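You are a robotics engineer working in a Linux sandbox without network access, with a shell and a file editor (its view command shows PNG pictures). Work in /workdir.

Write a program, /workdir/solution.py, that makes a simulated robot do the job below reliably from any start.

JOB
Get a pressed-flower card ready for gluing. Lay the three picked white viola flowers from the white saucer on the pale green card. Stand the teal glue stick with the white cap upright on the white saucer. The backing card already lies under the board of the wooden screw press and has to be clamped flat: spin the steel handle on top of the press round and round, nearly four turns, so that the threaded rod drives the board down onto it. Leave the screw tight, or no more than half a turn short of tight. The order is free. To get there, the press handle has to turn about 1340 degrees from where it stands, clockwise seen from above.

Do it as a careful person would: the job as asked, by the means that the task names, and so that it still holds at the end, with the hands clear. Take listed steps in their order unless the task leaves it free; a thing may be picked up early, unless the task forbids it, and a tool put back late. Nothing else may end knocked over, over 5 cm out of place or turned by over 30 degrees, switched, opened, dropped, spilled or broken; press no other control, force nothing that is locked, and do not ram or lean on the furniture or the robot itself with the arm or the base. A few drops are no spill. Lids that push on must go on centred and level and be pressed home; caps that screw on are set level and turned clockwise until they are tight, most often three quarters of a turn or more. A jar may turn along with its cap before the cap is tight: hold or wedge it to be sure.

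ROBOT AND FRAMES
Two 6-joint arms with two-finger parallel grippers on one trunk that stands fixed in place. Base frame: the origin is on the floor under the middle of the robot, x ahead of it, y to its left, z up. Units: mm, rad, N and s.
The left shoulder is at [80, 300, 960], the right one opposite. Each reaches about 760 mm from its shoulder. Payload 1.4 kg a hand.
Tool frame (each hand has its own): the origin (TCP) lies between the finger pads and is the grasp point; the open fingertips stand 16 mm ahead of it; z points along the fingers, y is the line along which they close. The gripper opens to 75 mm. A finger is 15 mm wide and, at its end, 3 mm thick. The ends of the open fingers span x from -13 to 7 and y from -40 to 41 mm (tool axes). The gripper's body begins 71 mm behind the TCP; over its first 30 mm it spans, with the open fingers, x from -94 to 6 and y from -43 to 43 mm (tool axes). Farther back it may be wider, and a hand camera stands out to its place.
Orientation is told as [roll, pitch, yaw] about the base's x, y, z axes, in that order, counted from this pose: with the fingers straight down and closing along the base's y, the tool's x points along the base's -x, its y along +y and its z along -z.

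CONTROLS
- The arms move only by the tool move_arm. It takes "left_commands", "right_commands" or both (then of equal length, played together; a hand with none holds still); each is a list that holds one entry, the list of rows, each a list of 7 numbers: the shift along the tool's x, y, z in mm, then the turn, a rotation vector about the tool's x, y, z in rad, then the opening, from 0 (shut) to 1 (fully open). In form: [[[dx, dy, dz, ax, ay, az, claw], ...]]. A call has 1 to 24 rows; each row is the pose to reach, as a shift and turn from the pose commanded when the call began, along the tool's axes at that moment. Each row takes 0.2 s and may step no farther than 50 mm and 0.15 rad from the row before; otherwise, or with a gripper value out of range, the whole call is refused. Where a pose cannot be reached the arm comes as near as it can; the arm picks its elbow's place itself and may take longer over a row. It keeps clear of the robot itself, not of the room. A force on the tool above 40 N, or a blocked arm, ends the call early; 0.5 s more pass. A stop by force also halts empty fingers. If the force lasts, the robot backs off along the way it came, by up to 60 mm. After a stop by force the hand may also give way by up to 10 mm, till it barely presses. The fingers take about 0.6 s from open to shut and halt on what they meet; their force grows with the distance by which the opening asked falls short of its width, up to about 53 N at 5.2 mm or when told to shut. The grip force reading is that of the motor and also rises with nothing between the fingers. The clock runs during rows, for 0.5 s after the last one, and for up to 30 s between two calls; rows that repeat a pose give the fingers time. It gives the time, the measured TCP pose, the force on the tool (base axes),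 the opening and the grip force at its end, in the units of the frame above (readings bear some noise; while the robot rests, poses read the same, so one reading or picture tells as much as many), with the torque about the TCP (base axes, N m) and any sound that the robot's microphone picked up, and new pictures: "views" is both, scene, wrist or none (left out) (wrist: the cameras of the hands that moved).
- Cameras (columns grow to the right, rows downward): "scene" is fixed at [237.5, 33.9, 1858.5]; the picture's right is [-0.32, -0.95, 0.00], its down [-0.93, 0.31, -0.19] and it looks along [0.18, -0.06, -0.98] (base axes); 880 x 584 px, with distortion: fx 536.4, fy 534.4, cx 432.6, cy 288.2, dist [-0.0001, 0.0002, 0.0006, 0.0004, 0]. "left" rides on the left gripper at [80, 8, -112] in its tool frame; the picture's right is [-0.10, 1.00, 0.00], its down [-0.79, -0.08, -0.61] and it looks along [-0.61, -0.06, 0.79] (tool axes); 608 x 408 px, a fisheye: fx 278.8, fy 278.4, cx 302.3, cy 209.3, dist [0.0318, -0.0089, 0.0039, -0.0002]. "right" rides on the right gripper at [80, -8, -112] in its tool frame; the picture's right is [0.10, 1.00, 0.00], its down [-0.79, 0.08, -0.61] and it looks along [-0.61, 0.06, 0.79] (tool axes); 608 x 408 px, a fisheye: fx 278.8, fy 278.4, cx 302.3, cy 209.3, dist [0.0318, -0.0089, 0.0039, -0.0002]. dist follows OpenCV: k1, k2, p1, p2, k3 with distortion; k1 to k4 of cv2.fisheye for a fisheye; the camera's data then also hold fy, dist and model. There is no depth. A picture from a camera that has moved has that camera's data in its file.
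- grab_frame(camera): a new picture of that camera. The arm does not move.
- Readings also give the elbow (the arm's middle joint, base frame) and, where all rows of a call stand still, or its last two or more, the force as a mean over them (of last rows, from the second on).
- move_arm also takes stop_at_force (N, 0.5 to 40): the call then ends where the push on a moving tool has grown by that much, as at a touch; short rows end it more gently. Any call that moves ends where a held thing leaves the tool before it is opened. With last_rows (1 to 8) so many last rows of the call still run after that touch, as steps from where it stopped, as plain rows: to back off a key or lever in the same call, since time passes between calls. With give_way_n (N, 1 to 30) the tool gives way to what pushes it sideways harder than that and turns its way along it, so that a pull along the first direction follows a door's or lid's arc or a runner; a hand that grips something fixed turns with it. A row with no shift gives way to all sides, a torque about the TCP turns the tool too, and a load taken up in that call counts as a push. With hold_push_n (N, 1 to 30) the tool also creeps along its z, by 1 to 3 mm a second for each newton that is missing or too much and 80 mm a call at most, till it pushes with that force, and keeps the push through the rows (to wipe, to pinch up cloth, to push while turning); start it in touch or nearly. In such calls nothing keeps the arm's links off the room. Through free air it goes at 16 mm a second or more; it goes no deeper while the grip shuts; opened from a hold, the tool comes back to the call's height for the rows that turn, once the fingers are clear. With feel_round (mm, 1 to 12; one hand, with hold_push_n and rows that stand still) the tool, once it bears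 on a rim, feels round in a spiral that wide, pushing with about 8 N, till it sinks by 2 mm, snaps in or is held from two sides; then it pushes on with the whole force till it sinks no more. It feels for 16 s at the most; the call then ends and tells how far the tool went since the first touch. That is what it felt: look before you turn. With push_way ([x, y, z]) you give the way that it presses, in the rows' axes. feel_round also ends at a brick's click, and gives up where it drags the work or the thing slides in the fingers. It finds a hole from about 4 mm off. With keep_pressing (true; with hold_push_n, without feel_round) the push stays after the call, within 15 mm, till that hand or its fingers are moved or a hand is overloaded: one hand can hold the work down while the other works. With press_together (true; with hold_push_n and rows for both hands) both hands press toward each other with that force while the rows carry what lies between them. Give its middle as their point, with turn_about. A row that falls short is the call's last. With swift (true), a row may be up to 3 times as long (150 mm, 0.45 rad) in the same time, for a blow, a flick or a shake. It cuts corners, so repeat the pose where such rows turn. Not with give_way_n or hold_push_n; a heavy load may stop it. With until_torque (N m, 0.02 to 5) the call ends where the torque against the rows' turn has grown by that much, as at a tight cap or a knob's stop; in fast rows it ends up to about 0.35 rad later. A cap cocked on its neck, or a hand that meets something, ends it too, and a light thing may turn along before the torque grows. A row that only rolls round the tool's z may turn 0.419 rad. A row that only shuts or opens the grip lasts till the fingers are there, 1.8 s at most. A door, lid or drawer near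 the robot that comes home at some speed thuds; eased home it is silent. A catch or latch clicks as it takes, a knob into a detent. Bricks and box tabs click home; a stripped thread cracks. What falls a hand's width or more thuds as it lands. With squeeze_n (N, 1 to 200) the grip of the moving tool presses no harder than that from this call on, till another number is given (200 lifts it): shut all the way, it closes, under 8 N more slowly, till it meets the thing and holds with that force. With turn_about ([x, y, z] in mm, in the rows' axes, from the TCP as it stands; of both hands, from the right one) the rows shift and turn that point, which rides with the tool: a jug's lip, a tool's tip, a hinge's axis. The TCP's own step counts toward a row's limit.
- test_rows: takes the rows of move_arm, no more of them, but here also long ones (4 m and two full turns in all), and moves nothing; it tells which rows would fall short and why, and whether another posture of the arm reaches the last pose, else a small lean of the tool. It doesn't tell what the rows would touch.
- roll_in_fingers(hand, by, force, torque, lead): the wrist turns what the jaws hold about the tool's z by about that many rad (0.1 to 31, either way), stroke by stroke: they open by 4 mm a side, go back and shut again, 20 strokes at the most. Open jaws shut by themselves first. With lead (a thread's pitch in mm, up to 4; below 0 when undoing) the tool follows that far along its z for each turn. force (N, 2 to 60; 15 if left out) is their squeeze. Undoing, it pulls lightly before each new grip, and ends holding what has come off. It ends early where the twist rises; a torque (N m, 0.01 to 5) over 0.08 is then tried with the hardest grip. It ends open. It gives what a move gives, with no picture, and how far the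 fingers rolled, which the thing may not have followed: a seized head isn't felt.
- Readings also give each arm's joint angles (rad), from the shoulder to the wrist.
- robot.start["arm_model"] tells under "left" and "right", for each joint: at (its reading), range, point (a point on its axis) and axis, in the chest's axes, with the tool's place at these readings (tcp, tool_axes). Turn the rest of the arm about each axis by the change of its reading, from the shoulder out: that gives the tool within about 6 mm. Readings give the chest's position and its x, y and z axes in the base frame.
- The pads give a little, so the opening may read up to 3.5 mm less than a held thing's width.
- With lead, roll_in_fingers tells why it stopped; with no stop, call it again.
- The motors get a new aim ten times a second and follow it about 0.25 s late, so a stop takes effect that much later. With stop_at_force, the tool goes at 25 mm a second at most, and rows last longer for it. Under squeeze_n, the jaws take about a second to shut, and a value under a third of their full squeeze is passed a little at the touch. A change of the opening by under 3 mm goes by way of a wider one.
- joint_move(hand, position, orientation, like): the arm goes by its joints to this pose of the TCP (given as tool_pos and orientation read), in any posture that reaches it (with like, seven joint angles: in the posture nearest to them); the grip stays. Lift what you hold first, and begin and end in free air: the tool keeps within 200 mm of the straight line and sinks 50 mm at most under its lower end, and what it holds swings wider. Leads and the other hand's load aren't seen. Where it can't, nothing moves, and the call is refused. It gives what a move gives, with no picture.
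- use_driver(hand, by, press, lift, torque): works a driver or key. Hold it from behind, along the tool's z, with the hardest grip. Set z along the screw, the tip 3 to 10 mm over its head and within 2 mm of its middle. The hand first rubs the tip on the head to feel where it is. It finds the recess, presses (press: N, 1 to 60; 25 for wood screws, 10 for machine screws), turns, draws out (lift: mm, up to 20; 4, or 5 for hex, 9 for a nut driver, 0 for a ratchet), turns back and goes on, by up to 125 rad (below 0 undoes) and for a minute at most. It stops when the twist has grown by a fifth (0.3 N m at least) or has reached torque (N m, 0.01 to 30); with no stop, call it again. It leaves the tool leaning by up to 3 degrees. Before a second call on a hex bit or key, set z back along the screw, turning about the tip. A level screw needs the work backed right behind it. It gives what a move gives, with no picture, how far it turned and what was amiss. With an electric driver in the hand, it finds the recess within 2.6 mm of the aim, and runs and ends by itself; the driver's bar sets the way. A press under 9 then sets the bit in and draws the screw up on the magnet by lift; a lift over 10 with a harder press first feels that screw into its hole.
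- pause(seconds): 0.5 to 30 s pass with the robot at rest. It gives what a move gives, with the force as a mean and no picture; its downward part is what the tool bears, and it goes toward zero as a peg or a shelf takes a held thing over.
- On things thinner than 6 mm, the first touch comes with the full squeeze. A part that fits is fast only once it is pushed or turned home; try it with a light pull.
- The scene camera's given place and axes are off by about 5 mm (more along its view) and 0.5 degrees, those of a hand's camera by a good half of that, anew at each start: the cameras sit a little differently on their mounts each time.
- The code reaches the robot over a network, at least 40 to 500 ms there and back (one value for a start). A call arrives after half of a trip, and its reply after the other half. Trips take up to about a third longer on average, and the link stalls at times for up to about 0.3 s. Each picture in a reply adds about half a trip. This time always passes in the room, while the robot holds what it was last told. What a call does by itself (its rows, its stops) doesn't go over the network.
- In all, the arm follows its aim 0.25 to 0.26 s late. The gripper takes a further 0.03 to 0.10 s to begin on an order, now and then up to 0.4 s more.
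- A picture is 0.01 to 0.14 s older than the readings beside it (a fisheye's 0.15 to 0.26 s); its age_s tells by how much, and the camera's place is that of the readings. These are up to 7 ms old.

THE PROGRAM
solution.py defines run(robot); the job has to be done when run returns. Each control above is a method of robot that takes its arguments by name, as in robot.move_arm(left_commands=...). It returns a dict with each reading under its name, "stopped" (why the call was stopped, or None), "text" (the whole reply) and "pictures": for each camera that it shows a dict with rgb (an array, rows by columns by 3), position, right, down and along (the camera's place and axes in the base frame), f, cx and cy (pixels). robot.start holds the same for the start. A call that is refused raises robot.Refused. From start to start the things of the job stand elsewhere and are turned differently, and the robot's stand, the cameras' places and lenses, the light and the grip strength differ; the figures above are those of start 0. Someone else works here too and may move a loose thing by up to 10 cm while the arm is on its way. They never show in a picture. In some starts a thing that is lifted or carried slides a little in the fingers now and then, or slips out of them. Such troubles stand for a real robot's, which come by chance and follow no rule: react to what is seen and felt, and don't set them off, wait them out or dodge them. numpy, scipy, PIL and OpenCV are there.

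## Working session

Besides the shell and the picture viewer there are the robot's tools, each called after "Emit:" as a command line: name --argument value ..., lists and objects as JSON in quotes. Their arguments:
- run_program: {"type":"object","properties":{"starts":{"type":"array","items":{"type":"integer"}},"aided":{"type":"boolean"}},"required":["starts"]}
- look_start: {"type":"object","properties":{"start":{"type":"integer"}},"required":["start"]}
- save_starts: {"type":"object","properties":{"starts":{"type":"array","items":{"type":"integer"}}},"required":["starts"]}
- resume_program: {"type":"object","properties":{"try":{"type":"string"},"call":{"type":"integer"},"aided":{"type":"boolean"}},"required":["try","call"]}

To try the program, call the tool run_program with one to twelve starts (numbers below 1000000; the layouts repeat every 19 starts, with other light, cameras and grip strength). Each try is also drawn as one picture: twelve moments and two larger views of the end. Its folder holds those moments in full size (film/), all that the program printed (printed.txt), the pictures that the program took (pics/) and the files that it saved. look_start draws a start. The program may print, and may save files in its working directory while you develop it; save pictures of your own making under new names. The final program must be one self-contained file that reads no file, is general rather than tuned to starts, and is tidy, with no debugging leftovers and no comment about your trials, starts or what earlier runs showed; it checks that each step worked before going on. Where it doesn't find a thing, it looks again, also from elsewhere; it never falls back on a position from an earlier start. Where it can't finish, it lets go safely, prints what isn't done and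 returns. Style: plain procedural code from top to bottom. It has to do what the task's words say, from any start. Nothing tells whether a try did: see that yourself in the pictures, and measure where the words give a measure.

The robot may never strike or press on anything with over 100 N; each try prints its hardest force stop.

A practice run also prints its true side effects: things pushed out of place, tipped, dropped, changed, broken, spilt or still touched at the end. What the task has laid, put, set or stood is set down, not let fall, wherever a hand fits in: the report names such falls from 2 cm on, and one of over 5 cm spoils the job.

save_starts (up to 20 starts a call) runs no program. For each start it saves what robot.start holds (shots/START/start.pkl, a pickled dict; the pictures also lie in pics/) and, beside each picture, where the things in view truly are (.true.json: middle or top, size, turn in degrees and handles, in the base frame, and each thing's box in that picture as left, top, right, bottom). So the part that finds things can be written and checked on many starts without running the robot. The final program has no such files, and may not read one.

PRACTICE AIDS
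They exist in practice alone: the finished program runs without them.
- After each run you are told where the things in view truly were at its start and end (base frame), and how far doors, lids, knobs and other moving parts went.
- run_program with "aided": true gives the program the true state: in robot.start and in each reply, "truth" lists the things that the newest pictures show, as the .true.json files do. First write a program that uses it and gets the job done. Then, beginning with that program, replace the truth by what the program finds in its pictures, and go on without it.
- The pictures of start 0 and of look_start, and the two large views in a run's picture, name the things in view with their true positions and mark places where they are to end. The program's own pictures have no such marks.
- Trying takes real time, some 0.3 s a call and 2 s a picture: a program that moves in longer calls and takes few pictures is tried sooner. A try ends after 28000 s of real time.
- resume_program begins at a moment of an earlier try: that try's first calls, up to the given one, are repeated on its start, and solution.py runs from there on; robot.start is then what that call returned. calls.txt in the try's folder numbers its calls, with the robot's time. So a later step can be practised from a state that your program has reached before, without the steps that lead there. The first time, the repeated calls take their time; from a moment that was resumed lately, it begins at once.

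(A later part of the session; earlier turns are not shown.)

```bash
cd /workdir/dev; cat build.sh; wc -l p*.py; cat p0_head.py p1_see.py
```

```text
#!/bin/bash
cd /workdir/dev
cat p0_head.py p1_see.py p2_move.py p3_table.py p4_press.py p5_run.py > clean.py
if [ "$1" = clean ]; then cp clean.py ../solution.py; else cat clean.py p9_debug.py $1 > ../solution.py; fi
python3 -m pyflakes clean.py 2>/dev/null; wc -l ../solution.py
   84 p0_head.py
  400 p1_see.py
  196 p2_move.py
  335 p3_table.py
   83 p4_press.py
   33 p5_run.py
   53 p9_debug.py
 1184 total
"""Get a pressed-flower card ready for gluing.

The left hand lays the three violas on the green card and stands the glue stick on the saucer.
The right hand turns the press handle, half a turn a stroke. Lengths are in mm, angles in rad.
"""
import cv2
import numpy as np
from scipy import ndimage
from scipy.optimize import least_squares
from scipy.spatial.transform import Rotation

# Sizes of the things. Heights count from the table top.
TABLE = 760.0
SAUCER_RADIUS, SAUCER_RIM, SAUCER_WELL, SAUCER_FLOOR = 74.5, 19.0, 33.0, 6.0
CARD_HALF, CARD_TOP = np.array([74.0, 52.5]), 1.0
FLOWER_RADIUS, FLOWER_EYE = 15.5, 4.0
STICK_RADIUS, STICK_LENGTH, STICK_LABEL = 12.0, 95.0, (12.0, 62.0)
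PRESS_BOXES = np.array([[[-139, -89, 0], [139, 89, 20]],
                        [[-124, -26, 150], [124, 26, 178]],
                        [[93, -24, 20], [114, 24, 150]],
                        [[-114, -24, 20], [-93, 24, 150]]], float)
BAR_HALF, BAR_START, KNOB_ARM, KNOB_SPAN = 76.0, 250.0, 68.0, (5.0, 46.0)
THREAD_LEAD = 10.0
TURN_ASKED = np.radians(1340)

# The spread of a camera's error in height and tilt: fixed, on a hand, and on a hand once measured.
SCENE_DOUBT, HAND_DOUBT, SMALL_DOUBT = (1.0, 0.001), (5.0, 0.07), (1.5, 0.015)

UP = np.array([0.0, 0.0, 1.0])
FINGERS_DOWN = np.diag([-1.0, 1.0, -1.0])
TIPS = np.array([1.0, 0.0, 16.0])
UPPER_ARM, FOREARM = 264.0, 252.2
TRAVEL_HEIGHT, SEARCH_HEIGHT = 125.0, 175.0
FLOWER_OPENING, STICK_OPENING, STICK_GRIP = 47.0, 62.0, 44.0
FLOWER_LEANS, STICK_SWINGS = (0.15, 0.3, 0.45, 0.6), np.radians(np.arange(-90, 91, 15))
STROKE_RADIUS, STROKE_END, STROKE_RUN_UP = 58.0, np.radians(150), np.radians(45)


# ---------------------------------------------------------------- geometry

def norm(v):
    return np.linalg.norm(v, axis=-1)


def unit(v):
    return v / (norm(v)[..., None] + 1e-12)


def wrap(angle):
    return (angle + np.pi) % (2 * np.pi) - np.pi


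def turn(vector):
    return Rotation.from_rotvec(vector).as_matrix()


def turn_of(axes):
    return Rotation.from_matrix(axes).as_rotvec()


def level(angle):
    """Horizontal unit vectors at these angles."""
    return np.stack([np.cos(angle), np.sin(angle), np.zeros_like(angle)], -1)


def bearing(v):
    return np.arctan2(v[..., 1], v[..., 0])


def at_height(xy, height):
    return np.array([xy[0], xy[1], TABLE + height])


def aim(heading, lean):
    """Tool axes with the fingers leaning from straight down toward a heading, closing level."""
    return turn(heading * UP) @ turn([0, -lean, 0]) @ FINGERS_DOWN


def between(start, end, share):
    """A pose on the way from one pose to another. The heading never swings round by the robot's side."""
    swing = (wrap(bearing(end[1][:, 1]) - np.pi / 2) - wrap(bearing(start[1][:, 1]) - np.pi / 2)) * UP
    rest = turn_of((turn(swing) @ start[1]).T @ end[1])
    return start[0] + share * (end[0] - start[0]), turn(share * swing) @ start[1] @ turn(share * rest)


# ---------------------------------------------------------------- cameras

def camera_of(picture):
    """A picture's camera model and its colours, taken relative to the picture's usual tone."""
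    u, _, vt = np.linalg.svd(np.array([picture["right"], picture["down"], picture["along"]], float).T)
    tone = np.log(cv2.GaussianBlur(picture["rgb"].astype(np.float32), (0, 0), 0.7) + 12)
    some = tone[::4, ::4].reshape(-1, 3)
    some = some[some[:, 1] > np.percentile(some[:, 1], 55)]
    r, g, b = np.moveaxis(tone - np.median(some, 0).astype(np.float32), 2, 0)
    black = (np.maximum(r, g) < -0.75) & (np.abs(r - b) < 0.22)
    position = np.array(picture["position"], float)
    return dict(position=position, axes=u @ vt, pivot=position,
                focus=np.array([picture["f"], picture.get("fy", picture["f"])]),
                centre=np.array([picture["cx"], picture["cy"]]),
                dist=np.array(picture.get("dist", np.zeros(5)), float),
                fisheye=picture.get("model") == "fisheye",
                red=r, white=b, warm=r - b, teal=np.minimum(g, b) - r, yellow=np.minimum(r, g) - b,
                green=np.clip(np.minimum(1.5 * (g - r) + 0.04, g - 0.5 * (r + b)), 0.02, 0.16), black=black,
                clear=1.0 - cv2.dilate(black.astype(np.float32), np.ones((3, 3))))


def corrected(cam, error):
    """The camera once its carrier is raised by error[0] and tilted by error[1:] about the pivot."""
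    tilt = turn([error[1], error[2], 0.0])
    pivot = cam["pivot"] + error[0] * UP
    return dict(cam, pivot=pivot, axes=tilt @ cam["axes"],
                position=pivot + tilt @ (cam["position"] - cam["pivot"]))


def lens(cam, t2):
    k = cam["dist"]
    if cam["fisheye"]:
        return 1 + t2 * (k[0] + t2 * (k[1] + t2 * (k[2] + t2 * k[3])))
    return 1 + t2 * (k[0] + t2 * (k[1] + t2 * k[4]))


def project(cam, points):
    q = (points - cam["position"]) @ cam["axes"]
    r = norm(q[..., :2]) + 1e-9
    t = np.arctan2(r, q[..., 2]) if cam["fisheye"] else r / np.maximum(q[..., 2], 1.0)
    t = np.minimum(t, 1.6)
    return q[..., :2] * (t * lens(cam, t * t) / r)[..., None] * cam["focus"] + cam["centre"]


def rays(cam, pixels):
    q = (pixels - cam["centre"]) / cam["focus"]
    t = d = norm(q)
    for _ in range(6):
        t = d / lens(cam, t * t)
    t = (t if cam["fisheye"] else np.arctan(t))[..., None]
    return np.concatenate([unit(q) * np.sin(t), np.cos(t)], -1) @ cam["axes"].T


def on_level(cam, pixels, height):
    """Where the pixels' rays meet the level at this height over the table."""
    way = rays(cam, pixels)
    return cam["position"] + way * ((TABLE + height - cam["position"][2]) / np.minimum(way[..., 2], -1e-3))[..., None]


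def sample(image, pixels):
    return ndimage.map_coordinates(image, [pixels[..., 1], pixels[..., 0]], order=1, cval=0.0)


def plan_view(cam, colour, around, reach, height, step):
    """A colour map laid out on a level grid: the grid's points, the values and where they are seen."""
    line = np.arange(-reach, reach + step, step)
    grid = at_height(around, height) + np.stack([*np.meshgrid(line, line), np.zeros((len(line),) * 2)], -1)
    pixels = project(cam, grid)
    return grid, sample(cam[colour], pixels).astype(np.float32), sample(cam["clear"], pixels) > 0.9


def silhouette(cam, bodies, shrink=1):
    """A mask of the picture that convex bodies, given by points, cover."""
    mask = np.zeros([n // shrink for n in cam["white"].shape], np.uint8)
    for points in bodies:
        hull = cv2.convexHull((project(cam, points) * 16 / shrink).astype(np.int32))
        cv2.fillConvexPoly(mask, hull, 1, cv2.LINE_8, 4)
    return mask > 0


def fit_outline(cam, colour, outline, pose, widths, contrast, doubt, error=(0.0, 0.0, 0.0)):
    """Fit a thing's pose and the camera's error to the edges where a colour falls off outward.

    outline(pose) gives points on the thing's edges, points a little farther along these edges
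    and points a little outside. doubt is the spread of the camera's error: height and tilt.
    """
    count = len(pose)
    x = np.r_[pose, error]
    prior = np.array([doubt[0], doubt[1], doubt[1]])
    for width in widths:
        view = corrected(cam, x[count:])
        here, ahead, outside = (project(view, p) for p in outline(x[:count]))
        across = unit(ahead - here)[:, ::-1] * [1, -1]
        across *= np.sign(np.sum(across * (outside - here), 1))[:, None]
        steps = np.arange(-width - 1.5, width + 1.51, 0.25)
        probes = here[:, None] + across[:, None] * steps[:, None]
        values, clear = sample(cam[colour], probes), sample(cam["clear"], probes) > 0.9
        fall = (values[:, :-10] - values[:, 10:]) * (clear[:, :-10] & clear[:, 10:])
        steps = steps[5:-5]
        best = np.argmax(fall * (1 - 0.4 * (steps / width) ** 2), 1)
        peak = fall[np.arange(len(best)), best]
        weight = np.clip(fall - 0.6 * peak[:, None], 0, None) * (np.abs(steps - steps[best][:, None]) < 2)
        edge = here + across * (np.sum(weight * steps, 1) / (weight.sum(1) + 1e-9))[:, None]
        seen = clear.all(1) & (norm(outside - here) > 0)
        found = seen & (peak > contrast)
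        if found.sum() < 15:
            return None

        def misfit(y, found=found, edge=edge, across=across, scale=max(0.5, width / 4)):
            model = project(corrected(cam, y[count:]), outline(y[:count])[0])
            return np.r_[np.arctan(np.sum((model - edge) * across, 1)[found] / scale), y[count:] / prior]

        result = least_squares(misfit, x, x_scale="jac", max_nfev=15)
        x = result.x
    good = np.sum(np.abs(result.fun[:-3]) < 1.1)
    return dict(pose=x[:count], error=x[count:], share=good / seen.sum(), extent=good / len(seen))


# ---------------------------------------------------------------- finding the things

def saucer_outline(pose):
    angles = np.linspace(0, 2 * np.pi, 120, endpoint=False)
    middle = at_height(pose, SAUCER_RIM)
    return (middle + SAUCER_RADIUS * level(angles), middle + SAUCER_RADIUS * level(angles + 0.01),
            middle + (SAUCER_RADIUS + 2) * level(angles))


def find_saucer(cam, around, reach, doubt):
    """The saucer is a round of the right size that is whiter than what surrounds it."""
    step = 3.0
    grid, white, seen = plan_view(cam, "white", around, reach + 100, SAUCER_RIM, step)
    white = np.where(seen, cv2.GaussianBlur(white, (0, 0), 0.7), np.nan)
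    rim, size = int(100 / step), len(white)

    def shifted(offset):
        column, row = rim + np.round(offset[:2] / step).astype(int)
        return white[row:row + size - 2 * rim, column:column + size - 2 * rim]

    scores = []
    for radius in SAUCER_RADIUS * np.array([0.88, 0.94, 1.0, 1.06, 1.12] if doubt[1] > 0.04 else [1.0]):
        scores.append(sum(np.nan_to_num(np.clip(shifted((radius - 7) * way) - shifted((radius + 6) * way), -0.2, 0.12))
                          for way in level(np.linspace(0, 2 * np.pi, 40, endpoint=False))))
    score = np.max(scores, 0)
    for _ in range(3):
        row, column = np.unravel_index(np.argmax(cv2.GaussianBlur(score, (0, 0), 1)), score.shape)
        fit = fit_outline(cam, "white", saucer_outline, grid[row + rim, column + rim, :2],
                          (14, 7, 3, 2) if cam["fisheye"] else (5, 3, 2), 0.04, doubt)
        if fit and fit["share"] > 0.7 and fit["extent"] > 0.35:
            return fit
        cv2.circle(score, (int(column), int(row)), 10, -9.0, -1)
    return None


def card_point(pose, local):
    return at_height(pose, CARD_TOP) + local[..., :1] * level(pose[2]) + local[..., 1:] * level(pose[2] + np.pi / 2)


def card_outline(pose):
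    line = np.linspace(-0.92, 0.92, 24)
    sides = [(side * np.eye(2)[axis], np.eye(2)[1 - axis]) for axis in (0, 1) for side in (-1, 1)]
    edge = np.concatenate([(out + line[:, None] * along) * CARD_HALF for out, along in sides])
    out, along = np.repeat(np.array(sides), len(line), 0).transpose(1, 0, 2)
    return card_point(pose, edge), card_point(pose, edge + along), card_point(pose, edge + 2 * out)


def find_card(cam, around, reach, doubt):
    """The card is a pale green oblong of the right size."""
    step = 3.0
    grid, green, seen = plan_view(cam, "green", around, reach + 100, CARD_TOP, step)
    pale = sample(cam["white"], project(cam, grid)) > -0.75
    vote = (np.clip((green - 0.055) / 0.03, -0.6, 1) * (seen & pale)).astype(np.float32)
    line = np.arange(-32, 33) * step
    offsets = np.stack([*np.meshgrid(line, line), np.zeros((len(line),) * 2)], -1)
    best = (0.0, None)
    for yaw in np.radians(np.arange(0, 180, 5)):
        excess = np.maximum(np.abs(offsets @ level(yaw)) - CARD_HALF[0],
                            np.abs(offsets @ level(yaw + np.pi / 2)) - CARD_HALF[1])
        score = cv2.filter2D(vote, -1, ((excess < 0) - 1.0 * (np.abs(excess - 6) < 6)).astype(np.float32),
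                             borderType=cv2.BORDER_CONSTANT)
        spot = np.unravel_index(np.argmax(score), score.shape)
        if score[spot] > best[0]:
            best = (score[spot], np.r_[grid[spot][:2], yaw])
    if best[0] * step ** 2 < 1.2 * np.prod(CARD_HALF):
        return None
    fit = fit_outline(cam, "green", card_outline, best[1], (14, 7, 3, 2.5) if cam["fisheye"] else (5, 3, 2.5), 0.03, doubt)
    return fit if fit and fit["share"] > 0.45 and fit["extent"] > 0.3 else None


def press_point(pose, local):
    return at_height(pose, 0.0) + local @ turn(pose[2] * UP).T


def box_edges(box, spacing=12.0):
    """Points along a box's edges, each with the edge's direction and the normals of its two faces."""
    found = []
    for axis in range(3):
        first, second = (axis + 1) % 3, (axis + 2) % 3
        for side1, side2 in ((0, 0), (0, 1), (1, 0), (1, 1)):
            for t in np.arange(box[0, axis] + spacing / 2, box[1, axis], spacing):
                point = np.zeros(3)
                point[[axis, first, second]] = t, box[side1, first], box[side2, second]
                found.append([point, np.eye(3)[axis], (2 * side1 - 1) * np.eye(3)[first], (2 * side2 - 1) * np.eye(3)[second]])
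    return np.array(found)


def press_outline(cam, pose):
    """The outline function for those edges of the press that stand free as this camera sees it."""
    eye = (cam["position"] - at_height(pose, 0.0)) @ turn(pose[2] * UP)
    point, along, face1, face2 = np.concatenate([box_edges(box) for box in PRESS_BOXES]).transpose(1, 0, 2)
    free = np.sum((eye - point) * face1, 1) * np.sum((eye - point) * face2, 1) < 0
    outside = point + 3 * (face1 + face2)
    board_room = np.array([[[-85, -75, 21], [85, 75, 80]]], float)
    for low, high in np.concatenate([PRESS_BOXES, board_room]):
        cuts = np.sort(np.array([low - eye, high - eye])[:, None] / (outside - eye + 1e-9), 0)
        free &= cuts[0].max(1) > cuts[1].min(1)
    return lambda p: [press_point(p, q[free]) for q in (point, point + along, outside)]


def with_brown(cam):
    return dict(cam, brown=np.minimum(cam["warm"], 0.25 - cam["white"] * 0.4))


def press_cover(cam):
    """A function that tells how well the press at some pose, seen with some error, covers the dark brown."""
    vote = (np.clip((with_brown(cam)["brown"] - 0.33) / 0.1, -0.8, 1.0) * cam["clear"])[::2, ::2]
    corners = [np.array(np.meshgrid(*box.T)).reshape(3, -1).T for box in PRESS_BOXES]

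    def cover(pose, error=(0.0, 0.0, 0.0)):
        mask = silhouette(corrected(cam, error), [press_point(pose, c) for c in corners], 2)
        return vote[:mask.shape[0], :mask.shape[1]][mask].sum()

    return cover


def fit_press(cam, pose, doubt, error=(0.0, 0.0, 0.0)):
    cam = with_brown(cam)
    fit = dict(pose=pose, error=error)
    for widths in ((8, 5), (3, 2)):
        outline = press_outline(corrected(cam, fit["error"]), fit["pose"])
        fit = fit_outline(cam, "brown", outline, fit["pose"], widths, 0.08, doubt, fit["error"])
        if not fit:
            return None
    return fit if fit["share"] > 0.5 else None


def find_press(cam, doubt):
    """The press is the largest dark brown thing; its shape gives its place and turn."""
    brown = cv2.morphologyEx(((cam["warm"] > 0.3) & (cam["white"] < -0.8)).astype(np.uint8), cv2.MORPH_OPEN, np.ones((3, 3)))
    count, _, stats, middles = cv2.connectedComponentsWithStats(brown)
    cover, tried = press_cover(cam), []
    for blob in 1 + np.argsort(-stats[1:count, cv2.CC_STAT_AREA])[:2]:
        spot = on_level(cam, middles[blob], 70.0)
        pose = max((np.r_[spot[:2], yaw] for yaw in np.radians(np.arange(0, 180, 10))), key=cover)
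        tried.append(climb(cover, pose, np.array([24.0, 24.0, 0.16]), 4))
    return fit_press(cam, max(tried, key=cover), doubt) if tried else None


def refind_press(cam, pose, doubt):
    """Find the press from close by, where it is roughly known and the camera's tilt is not."""
    cover = press_cover(cam)
    x = climb(lambda x: cover(x[:3], np.r_[0, x[3:]]), np.r_[pose, 0, 0], np.array([12.0, 12.0, 0.05, 0.04, 0.04]), 3)
    return fit_press(cam, x[:3], doubt, np.r_[0, x[3:]])


def climb(score, x, steps, halvings):
    """Pattern search for the highest score."""
    best = score(x)
    for _ in range(halvings):
        for _ in range(12):
            value, y = max(((score(x + d), x + d) for d in np.r_[np.diag(steps), -np.diag(steps)]), key=lambda t: t[0])
            if value <= best:
                break
            best, x = value, y
        steps = steps / 2
    return x


def find_knob(cam, press, bar_height):
    """The bearing of the handle's wooden knob from the screw, or None."""
    angles = np.radians(np.arange(0, 360, 1.0))
    feet = at_height(press, bar_height) + KNOB_ARM * level(angles)
    side = level(bearing(feet - cam["position"]) + np.pi / 2)
    brown = with_brown(cam)["brown"]

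    def tone(spots):
        points = np.array([feet + s * side + z * UP for s, z in spots])
        pixels = project(cam, points)
        clear = sample(cam["clear"], pixels)
        return np.sum(np.clip(sample(brown, pixels), 0, 0.45) * clear, 0) / (clear.sum(0) + 1.0)

    low, high = KNOB_SPAN
    inside = tone([(s, z) for s in np.linspace(-8, 8, 5) for z in np.linspace(low + 6, high - 3, 8)])
    around = tone([(s, z) for s in (-14, 14) for z in np.linspace(low + 4, high, 6)]
                  + [(s, z) for s in (-5, 0, 5) for z in (low - 5, low - 8, high + 6, high + 9)])
    score = ndimage.gaussian_filter1d(inside - around, 2, mode="wrap")
    return angles[np.argmax(score)] if score.max() > 0.15 else None


def find_flowers(cam, height_at):
    """A flower is a small bright yellow eye amid white petals. height_at tells what it lies on."""
    yellow = cam["yellow"]
    peaks = (yellow == cv2.dilate(yellow, np.ones((7, 7)))) & (yellow > 0.15)
    ring = level(np.linspace(0, 2 * np.pi, 16, endpoint=False))
    found = []
    for row, column in np.argwhere(peaks & (cam["red"] > -0.75)):
        pixel = np.array([column, row], float)
        eye = on_level(cam, pixel, FLOWER_EYE + 3)
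        if norm(eye - cam["position"]) > (420 if cam["fisheye"] else 2000):
            continue
        height = height_at(eye) + FLOWER_EYE
        eye = on_level(cam, pixel, height)
        petals = project(cam, eye + np.concatenate([7 * ring, 10 * ring]))
        petals = petals[sample(cam["clear"], petals) > 0.9]
        if len(petals) < 16:
            continue
        tint, red = sample(yellow, petals), np.median(sample(cam["red"], petals))
        rise = yellow[row, column] - np.median(tint)
        if (np.percentile(tint, 70) > 0.05 or np.percentile(sample(cam["warm"], petals), 60) > 0.07 or red < -0.8
                or rise < (0.35 if cam["fisheye"] else 0.12) or cam["red"][row, column] < red - 0.22):
            continue
        near = project(cam, eye + np.concatenate([r * ring for r in (0.7, 1.5, 2.3, 3.1)]))
        weight = np.clip(sample(yellow, near) - np.median(tint) - 0.4 * rise, 1e-6, None) * np.repeat([1, 2, 3, 4], 16)
        eye = on_level(cam, weight @ near / weight.sum(), height)
        if all(norm(eye - other) > 12 for other in found):
            found.append(eye)
    return found


def label_match(cam, patch, foot, axis):
    """How well the label of a stick with this foot and axis fits a teal patch, from 0 to 1."""
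    teal, filled = patch
    side = unit(np.cross(axis, cam["position"] - foot))
    angles = np.linspace(0, np.pi, 11)[:, None]
    arc = (STICK_RADIUS - 1) * (np.cos(angles) * side + np.sin(angles) * np.cross(side, axis))
    edge = foot + np.r_[STICK_LABEL[0] * axis + arc, STICK_LABEL[1] * axis + arc[::-1]]
    model = cv2.fillPoly(np.zeros(teal.shape, np.uint8), [(project(cam, edge) * 16).astype(np.int32)], 1, cv2.LINE_8, 4) > 0
    return np.count_nonzero(model & filled) / np.count_nonzero(model & (filled | ~cam["black"]) | teal)


def teal_patches(cam):
    """The largest teal things, each as it is seen and filled in over the lettering."""
    tinted = cv2.morphologyEx(((cam["teal"] > 0.13) & ~cam["black"]).astype(np.uint8), cv2.MORPH_OPEN, np.ones((3, 3)))
    _, numbers = cv2.connectedComponents(cv2.dilate(tinted, np.ones((5, 5))))
    strong = np.bincount(numbers[(tinted > 0) & (cam["teal"] > 0.3)], minlength=1)
    patches = []
    for number in np.argsort(-strong)[:2]:
        if strong[number] > 60:
            teal = tinted * (numbers == number)
            patches.append((teal > 0, cv2.fillConvexPoly(teal, cv2.convexHull(cv2.findNonZero(teal)), 1) > 0))
    return patches


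def find_stick(cam, height_at, last_axis):
    """The glue stick's foot and axis, standing or lying, from the shape of its teal label."""
    middle = np.mean(STICK_LABEL)

    def standing(x):
        return at_height(x, height_at(x)), UP

    def lying(x):
        return at_height(x, height_at(x) + STICK_RADIUS) - middle * level(x[2]), level(x[2])

    for patch in teal_patches(cam):
        pixel = np.argwhere(patch[1]).mean(0)[::-1]
        spot = on_level(cam, pixel, middle)
        if norm(spot - cam["position"]) > 450:
            continue
        x = climb(lambda x: label_match(cam, patch, *standing(x)), spot[:2], np.array([8.0, 8.0]), 5)
        poses = [standing(x)]
        spot = on_level(cam, pixel, STICK_RADIUS + 3)
        x = max((np.r_[spot[:2], yaw] for yaw in np.arange(12) * np.pi / 12), key=lambda x: label_match(cam, patch, *lying(x)))
        x = climb(lambda x: label_match(cam, patch, *lying(x)), x, np.array([6.0, 6.0, 0.12]), 4)
        poses.append(max((lying(x), lying(x + [0, 0, np.pi])), key=lambda pose: cap_whiteness(cam, *pose)))
        foot, axis = max(poses, key=lambda pose: label_match(cam, patch, *pose) + 0.07 * abs(pose[1] @ last_axis))
        match = label_match(cam, patch, foot, axis)
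        if match > 0.65:
            return dict(foot=foot, axis=axis, match=match)
    return None


def cap_whiteness(cam, foot, axis):
    points = foot + np.linspace(STICK_LABEL[1] + 8, STICK_LENGTH - 3, 9)[:, None] * axis + 0.8 * STICK_RADIUS * UP
    pixels = project(cam, points)
    return np.median(sample(cam["white"], pixels))


def mount_error(cam, place, axes):
    """How far the hand's camera sits off its stated place, in the tool's axes, from the open fingertips in its picture."""
    tips = place + np.array([[4.5, -39.5, 14.7], [4.5, 39.5, 14.7]]) @ axes.T
    _, numbers = cv2.connectedComponents(cv2.morphologyEx(cam["black"].astype(np.uint8), cv2.MORPH_OPEN, np.ones((2, 2))))
    fingers = numbers == 1 + np.argmax(np.bincount(numbers[300:, 200:400].ravel(), minlength=2)[1:])
    seen = []
    for column, row in np.round(project(cam, tips)).astype(int) - 20:
        rows, columns = np.nonzero(fingers[row:row + 45, column:column + 40])
        if len(rows) == 0 or rows.min() == 0:
            return np.zeros(3)
        seen.append([column + columns[rows <= rows.min() + 2].mean(), row + rows.min()])
    fit = least_squares(lambda off: np.r_[(project(cam, tips - axes @ off) - seen).ravel(), off / 3], np.zeros(3))
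    return fit.x if fit.cost < 6 else np.zeros(3)
```

```bash
cd /workdir/dev; cat p2_move.py p4_press.py p5_run.py
```

```text
# ---------------------------------------------------------------- moving the hands

def hand_of(robot, name):
    """A hand's state. place and axes are what it was last told, error is what its readings lack."""
    hand = dict(robot=robot, name=name, side=1 if name == "left" else -1, claw=1.0, error=np.zeros(3), mount=np.zeros(3))
    note(hand, robot.start)
    hand.update(place=hand["read"], axes=hand["read_axes"], unsure=True, home=hand["read"] + 70 * UP)
    return hand


def note(hand, reply):
    name = hand["name"]
    hand.update(read=np.array(reply[name + "_tool_pos"], float), width=reply[name + "_gripper_width"],
                joints=list(reply[name + "_joint angles"]),
                read_axes=Rotation.from_euler("xyz", reply[name + "_orientation"]).as_matrix() @ FINGERS_DOWN)


def tips_at(hand):
    """Where the middle between the fingertips is."""
    return hand["read"] + hand["error"][0] * UP + turn(np.r_[hand["error"][1:], 0]) @ hand["read_axes"] @ TIPS


def lag(hand):
    """How far the soft joints leave the hand above its order."""
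    return hand["read"][2] - hand["place"][2]


def order_for(hand, tips, axes):
    """The pose to ask for so that the fingertips get to this place with these axes."""
    return tips - axes @ TIPS - hand["error"][0] * UP, turn(np.r_[hand["error"][1:], 0]).T @ axes


def settle(hand):
    """Rows count from the last order, which is unsure once a call was cut short. In free air, set it anew."""
    if hand["unsure"]:
        place, axes = within_reach(hand, hand["read"], hand["read_axes"])
        orientation = Rotation.from_matrix(axes @ FINGERS_DOWN).as_euler("xyz")
        try:
            note(hand, hand["robot"].joint_move(hand=hand["name"], position=place.tolist(),
                                                orientation=orientation.tolist(), like=hand["joints"]))
        except hand["robot"].Refused:
            return
        hand.update(place=place, axes=axes, unsure=False)


def send(hand, orders, step=25.0, rest=0, **options):
    """Run through these poses in straight lines. Tells whether the hand got through them all."""
    poses = [(hand["place"], hand["axes"])]
    for end in orders:
        start, end = poses[-1], within_reach(hand, *end)
        angle = 8 * norm(turn_of(start[1].T @ between(start, end, 1 / 8)[1]))
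        count = int(np.ceil(max(norm(end[0] - start[0]) / step, angle / 0.12, 1e-6)))
        poses += [between(start, end, (row + 1) / count) for row in range(count)]
    poses = poses[1:] + poses[-1:] * rest
    for first in range(0, len(poses), 24):
        part = poses[first:first + 24]
        rows = [np.r_[(place - hand["place"]) @ hand["axes"], turn_of(hand["axes"].T @ axes), hand["claw"]].tolist()
                for place, axes in part]
        reply = hand["robot"].move_arm(**{hand["name"] + "_commands": [rows]}, **options)
        note(hand, reply)
        if reply["stopped"] or "out of reach" in reply["text"]:
            hand.update(place=hand["read"], axes=hand["read_axes"], unsure=True)
            return False
        hand["place"], hand["axes"] = part[-1]
    return True


def move(hand, way, step=25.0):
    """Take the fingertips along a way of places and axes."""
    return send(hand, [order_for(hand, tips, axes) for tips, axes in way], step)


def nudge(hand, shift, step=12.0):
    return send(hand, [(hand["place"] + shift, hand["axes"])], step)


def rise(hand, height, step=25.0):
    """Go straight up till the fingertips are about this high over the table, if they are lower."""
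    for extra in (6.0 + max(lag(hand), 0.0), 0.0, 0.0):
        lack = TABLE + height - tips_at(hand)[2]
        if lack > 4:
            nudge(hand, (lack + extra) * UP, step)
    return tips_at(hand)[2] > TABLE + height - 8


def over(hand, tips):
    """The place above this one at the height that the hand is told to keep."""
    return np.r_[tips[:2], tips_at(hand)[2] - lag(hand)]


def sink(hand, tips, axes, depth):
    """Come straight down on a place, and go beyond it by this depth at most.

    The last steps are small. They correct the hand sideways, and they end early
    where it lags more than it did in free air, for then it bears on something.
    """
    if not move(hand, [(over(hand, tips), axes), (tips + 16 * UP, axes)], 12):
        return False
    free = 10.0
    while tips_at(hand)[2] > tips[2] - depth:
        miss, before = tips - tips_at(hand), hand["read"][2]
        if not nudge(hand, np.r_[0.6 * miss[:2] * (miss[2] < -5), -4.0 if miss[2] < -11 else -2.5]):
            return False
        if before - hand["read"][2] > 1.2:
            free = lag(hand)
        elif lag(hand) > free + (8.5 if miss[2] < -5 else 3.5):
            return nudge(hand, (lag(hand) - free - 2) * UP)
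    return True


def park(hand, back=0.0):
    rise(hand, hand["home"][2] - TABLE - 20)
    settle(hand)
    move(hand, [(hand["home"] + [-back, 0, 0.3 * back], aim(0.0, 0.0))], 30)


def set_claw(hand, width, squeeze=20):
    hand["claw"] = width / 75.0
    send(hand, [], rest=3, squeeze_n=squeeze)


def look(hand):
    """A new picture from the hand's camera."""
    reply = hand["robot"].grab_frame(camera=hand["name"])
    cam = camera_of(reply["pictures"][hand["name"]])
    if hand["width"] > 74 and not hand["mount"].any():
        hand["mount"] = mount_error(cam, hand["read"], hand["read_axes"])
    return dict(cam, pivot=hand["read"], position=cam["position"] + hand["read_axes"] @ hand["mount"])


def overview(robot):
    return camera_of(robot.grab_frame(camera="scene")["pictures"]["scene"])


# ---------------------------------------------------------------- reach and room

def arm_heading(hand, point):
    return bearing(point[:2] - np.array([60.0, 300.0 * hand["side"]]))


def arm_lines(hand, place, axes):
    """For an order: the arm's level heading, the way of its last link and the line from the shoulder to that link."""
    wrist = place - axes @ [43.8, 0, 166.5]
    out = level(arm_heading(hand, wrist))
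    across = np.cross(UP, out)
    link = unit(axes[:, 2] - (axes[:, 2] @ across) * across)
    return out, link, wrist - 73.9 * link - [60.0, 300.0 * hand["side"], 960.0] - 20 * out


def within_reach(hand, place, axes):
    """An order, drawn back toward the shoulder if it would stretch the arm."""
    out, _, span = arm_lines(hand, place, axes)
    allowed = np.sqrt(max((UPPER_ARM + FOREARM - 7) ** 2 - span[2] ** 2, 0.0))
    return place - max(span @ out - allowed, 0.0) * out, axes


def arm_margin(hand, tips, axes):
    """How far a pose stays from the arm's limits, in mm of reach. Below 0 it is out of reach."""
    place, axes = order_for(hand, tips, axes)
    out, link, span = arm_lines(hand, place, axes)
    across, length = np.cross(UP, out), norm(span)
    bend = np.arccos(np.clip((FOREARM ** 2 + length ** 2 - UPPER_ARM ** 2) / (2 * FOREARM * length), -1, 1))
    pitch = wrap(np.arctan2(link @ out, link[2]) - np.arctan2(span @ out, span[2]) - bend - 0.242)
    sideways = np.cross(np.cross(link, across), axes[:, 2])
    roll = np.arccos(np.clip(unit(sideways) @ axes[:, 1], -1, 1))
    joints = min(1.53 - abs(pitch), 1.3 - abs(np.arcsin(axes[:, 2] @ across)), 2.05 - roll)
    return min(UPPER_ARM + FOREARM - length, length - 200, 100 * joints)


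def hand_points(hand, width):
    """Points on the hand, from the middle between its fingertips, in the tool's axes."""
    fingers = [(x, side * y, 16 - 87 * t) for t in (0, 0.07, 0.15, 0.3, 0.45, 0.6, 0.8, 1) for side in (-1, 1)
               for x in np.linspace(6, -4 - 50 * t, 3) for y in (width / 2, width / 2 + 3 + 25 * t)]
    body = [(x, y, z) for z, back in ((-71, -94), (-100, -94), (-140, -125), (-170, -125), (-200, -125))
            for x in np.linspace(6, back, 6) for y in np.linspace(-44, 44, 5)]
    camera = [np.array([80, 8 * hand["side"], -114]) + 14 * np.array([x, y, z]) for x in (-1, 1) for y in (-1, 1) for z in (-1, 1)]
    stalk = [(x, 4 * hand["side"], -112) for x in (20, 35, 50)]
    return np.array(fingers + body + camera + stalk, float) - TIPS


def block(middle, top, radius=0.0, half=(0.0, 0.0), yaw=0.0):
    """An upright obstacle: an oblong, widened by a radius, that reaches up to a height."""
    return at_height(middle, top), turn(yaw * UP), np.array(half), radius


def gaps(points, blocks):
    """Each point's distance from the nearest of the obstacles."""
    nearest = np.full(points.shape[:-1], 1000.0)
    for top, axes, half, radius in blocks:
        local = (points - top) @ axes
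        beside, above = norm(np.maximum(np.abs(local[..., :2]) - half, 0)) - radius, local[..., 2]
        outside = np.hypot(np.maximum(beside, 0), np.maximum(above, 0))
        nearest = np.minimum(nearest, outside + np.minimum(np.maximum(beside, above), 0))
    return nearest


# ---------------------------------------------------------------- the press

def bar_height(turned):
    return BAR_START - THREAD_LEAD * turned / (2 * np.pi)


def leaning(hand, tips, heading, least):
    """The pose at this place and heading that leans no more than the arm's reach asks."""
    leans = np.arange(least, 1.35, 0.01)
    lean = next((lean for lean in leans if arm_margin(hand, tips, aim(heading, lean)) > 14), leans[-1])
    return tips, aim(heading, lean)


def pushing_pose(hand, press, angle, height, back=0.0):
    """The shut fingers on their circle round the screw. The angle runs clockwise from the arm's side."""
    toward = arm_heading(hand, press)
    heading = toward + np.interp(angle, [-1.45, STROKE_END], [0.7, -0.17])
    tips = at_height(press, height) + STROKE_RADIUS * level(toward + np.pi - angle) - back * level(heading)
    return leaning(hand, tips, heading, 0.8)


def stroke_angle(hand, press, direction):
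    return wrap(arm_heading(hand, press) + np.pi / 2 - direction) + np.pi / 2


def watch_handle(hand, press, turned):
    """Look at the press between the open fingers. Gives its pose and the knob's bearing, or None."""
    for distance, height, swing in ((190, 310, 0.0), (240, 330, 0.25), (150, 335, -0.1), (260, 290, 0.0)):
        heading = arm_heading(hand, press) + swing
        settle(hand)
        move(hand, [leaning(hand, at_height(press, height) - distance * level(heading), heading, 0.62)], 30)
        set_claw(hand, 75)
        cam = look(hand)
        fit = refind_press(cam, press, HAND_DOUBT)
        knob = fit and find_knob(corrected(cam, fit["error"]), fit["pose"], bar_height(turned))
        if knob is not None:
            # The hand may be twisted about the upright, too; the scene camera gave the press's true turn.
            twist = wrap(press[2] - fit["pose"][2])
            middle = hand["read"] + turn(twist * UP) @ (at_height(fit["pose"], 0.0) - hand["read"])
            hand["error"] = fit["error"]
            return np.r_[middle[:2], press[2]], knob + twist
    return None


def stroke(hand, press, knob, turned):
    """Push the nearer end of the bar on by up to half a turn. Tells whether the screw held fast."""
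    start = (stroke_angle(hand, press, knob) + 1.0) % np.pi - 1.0
    angles = np.linspace(start - STROKE_RUN_UP, STROKE_END, int((STROKE_END - start + STROKE_RUN_UP) / 0.17) + 2)
    totals = turned + np.maximum(angles - start, 0)
    heights = np.maximum(bar_height(totals) - 20, (bar_height(totals) + PRESS_BOXES[1, 1, 2] + 10) / 2)
    way = [pushing_pose(hand, press, angle, height) for angle, height in zip(angles, heights)]
    # Toward the end of the thread the hand goes step by step, to feel the screw come tight.
    brisk = max(np.count_nonzero(totals < TURN_ASKED + 0.2), 1)
    set_claw(hand, 0)
    going = (move(hand, [pushing_pose(hand, press, angles[0], heights[0] + rise, 70.0) for rise in (75.0, 0.0)], 30)
             and move(hand, way[:brisk], 15))
    for first in range(brisk, len(way), 2):
        if going:
            before, part = tips_at(hand), way[first:first + 2]
            asked = part[-1][0] - way[first - 1][0]
            going = move(hand, part, 6) and (len(part) < 2 or (tips_at(hand) - before) @ asked > 0.35 * asked @ asked)
    angle = np.clip(stroke_angle(hand, press, bearing(tips_at(hand)[:2] - press[:2])), angles[0], STROKE_END)
    height = np.interp(angle, angles, heights)
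    move(hand, [pushing_pose(hand, press, angle - 0.15, height + 5), pushing_pose(hand, press, angle - 0.3, height + 85, 40.0)], 25)
    return not going


def tighten_press(hand, press):
    """Turn the handle, counting the turn by its knob, till the screw is tight. Gives the turn made."""
    turned, idle = 0.0, 0
    seen = watch_handle(hand, press, turned)
    while seen and idle < 3 and turned < TURN_ASKED + np.pi:
        press, knob = seen
        held = stroke(hand, press, knob, turned)
        seen = watch_handle(hand, press, min(turned + np.pi, TURN_ASKED + 1.0))
        gain = wrap(knob - seen[1] - np.pi / 2) + np.pi / 2 if seen else 0.0
        turned += gain
        idle += gain < 0.2
        if held and turned > TURN_ASKED - 0.3:
            break
    return turned


# ---------------------------------------------------------------- the job

def run(robot):
    left, right = hand_of(robot, "left"), hand_of(robot, "right")
    things = survey([left, right])
    if len(things) < 3:
        print("Not done: the whole job. Not found:", ", ".join(sorted({"saucer", "card", "press"} - set(things))))
        return
    things.update(stick=None, flowers=[], seen=set())

    turned = tighten_press(right, things["press"])
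    park(right)

    view_thing(left, things, "saucer")
    for _ in range(2):
        lay_flowers(left, things)
        stands = stand_stick(left, things)
        count_flowers(left, things)
        laid = sum(on_card(things, flower) for flower in things["flowers"])
        stands = stands and stick_stands(things)
        if laid == 3 and stands:
            break
    park(left)

    print(f"The press handle has been turned by {np.degrees(turned):.0f} degrees.")
    if turned < TURN_ASKED - 1.0:
        print("Not done: the press is not screwed down.")
    if laid < 3:
        print(f"Not done: only {laid} of the three flowers are seen on the card.")
    if not stands:
        print("Not done: the glue stick is not seen standing on the saucer.")
```

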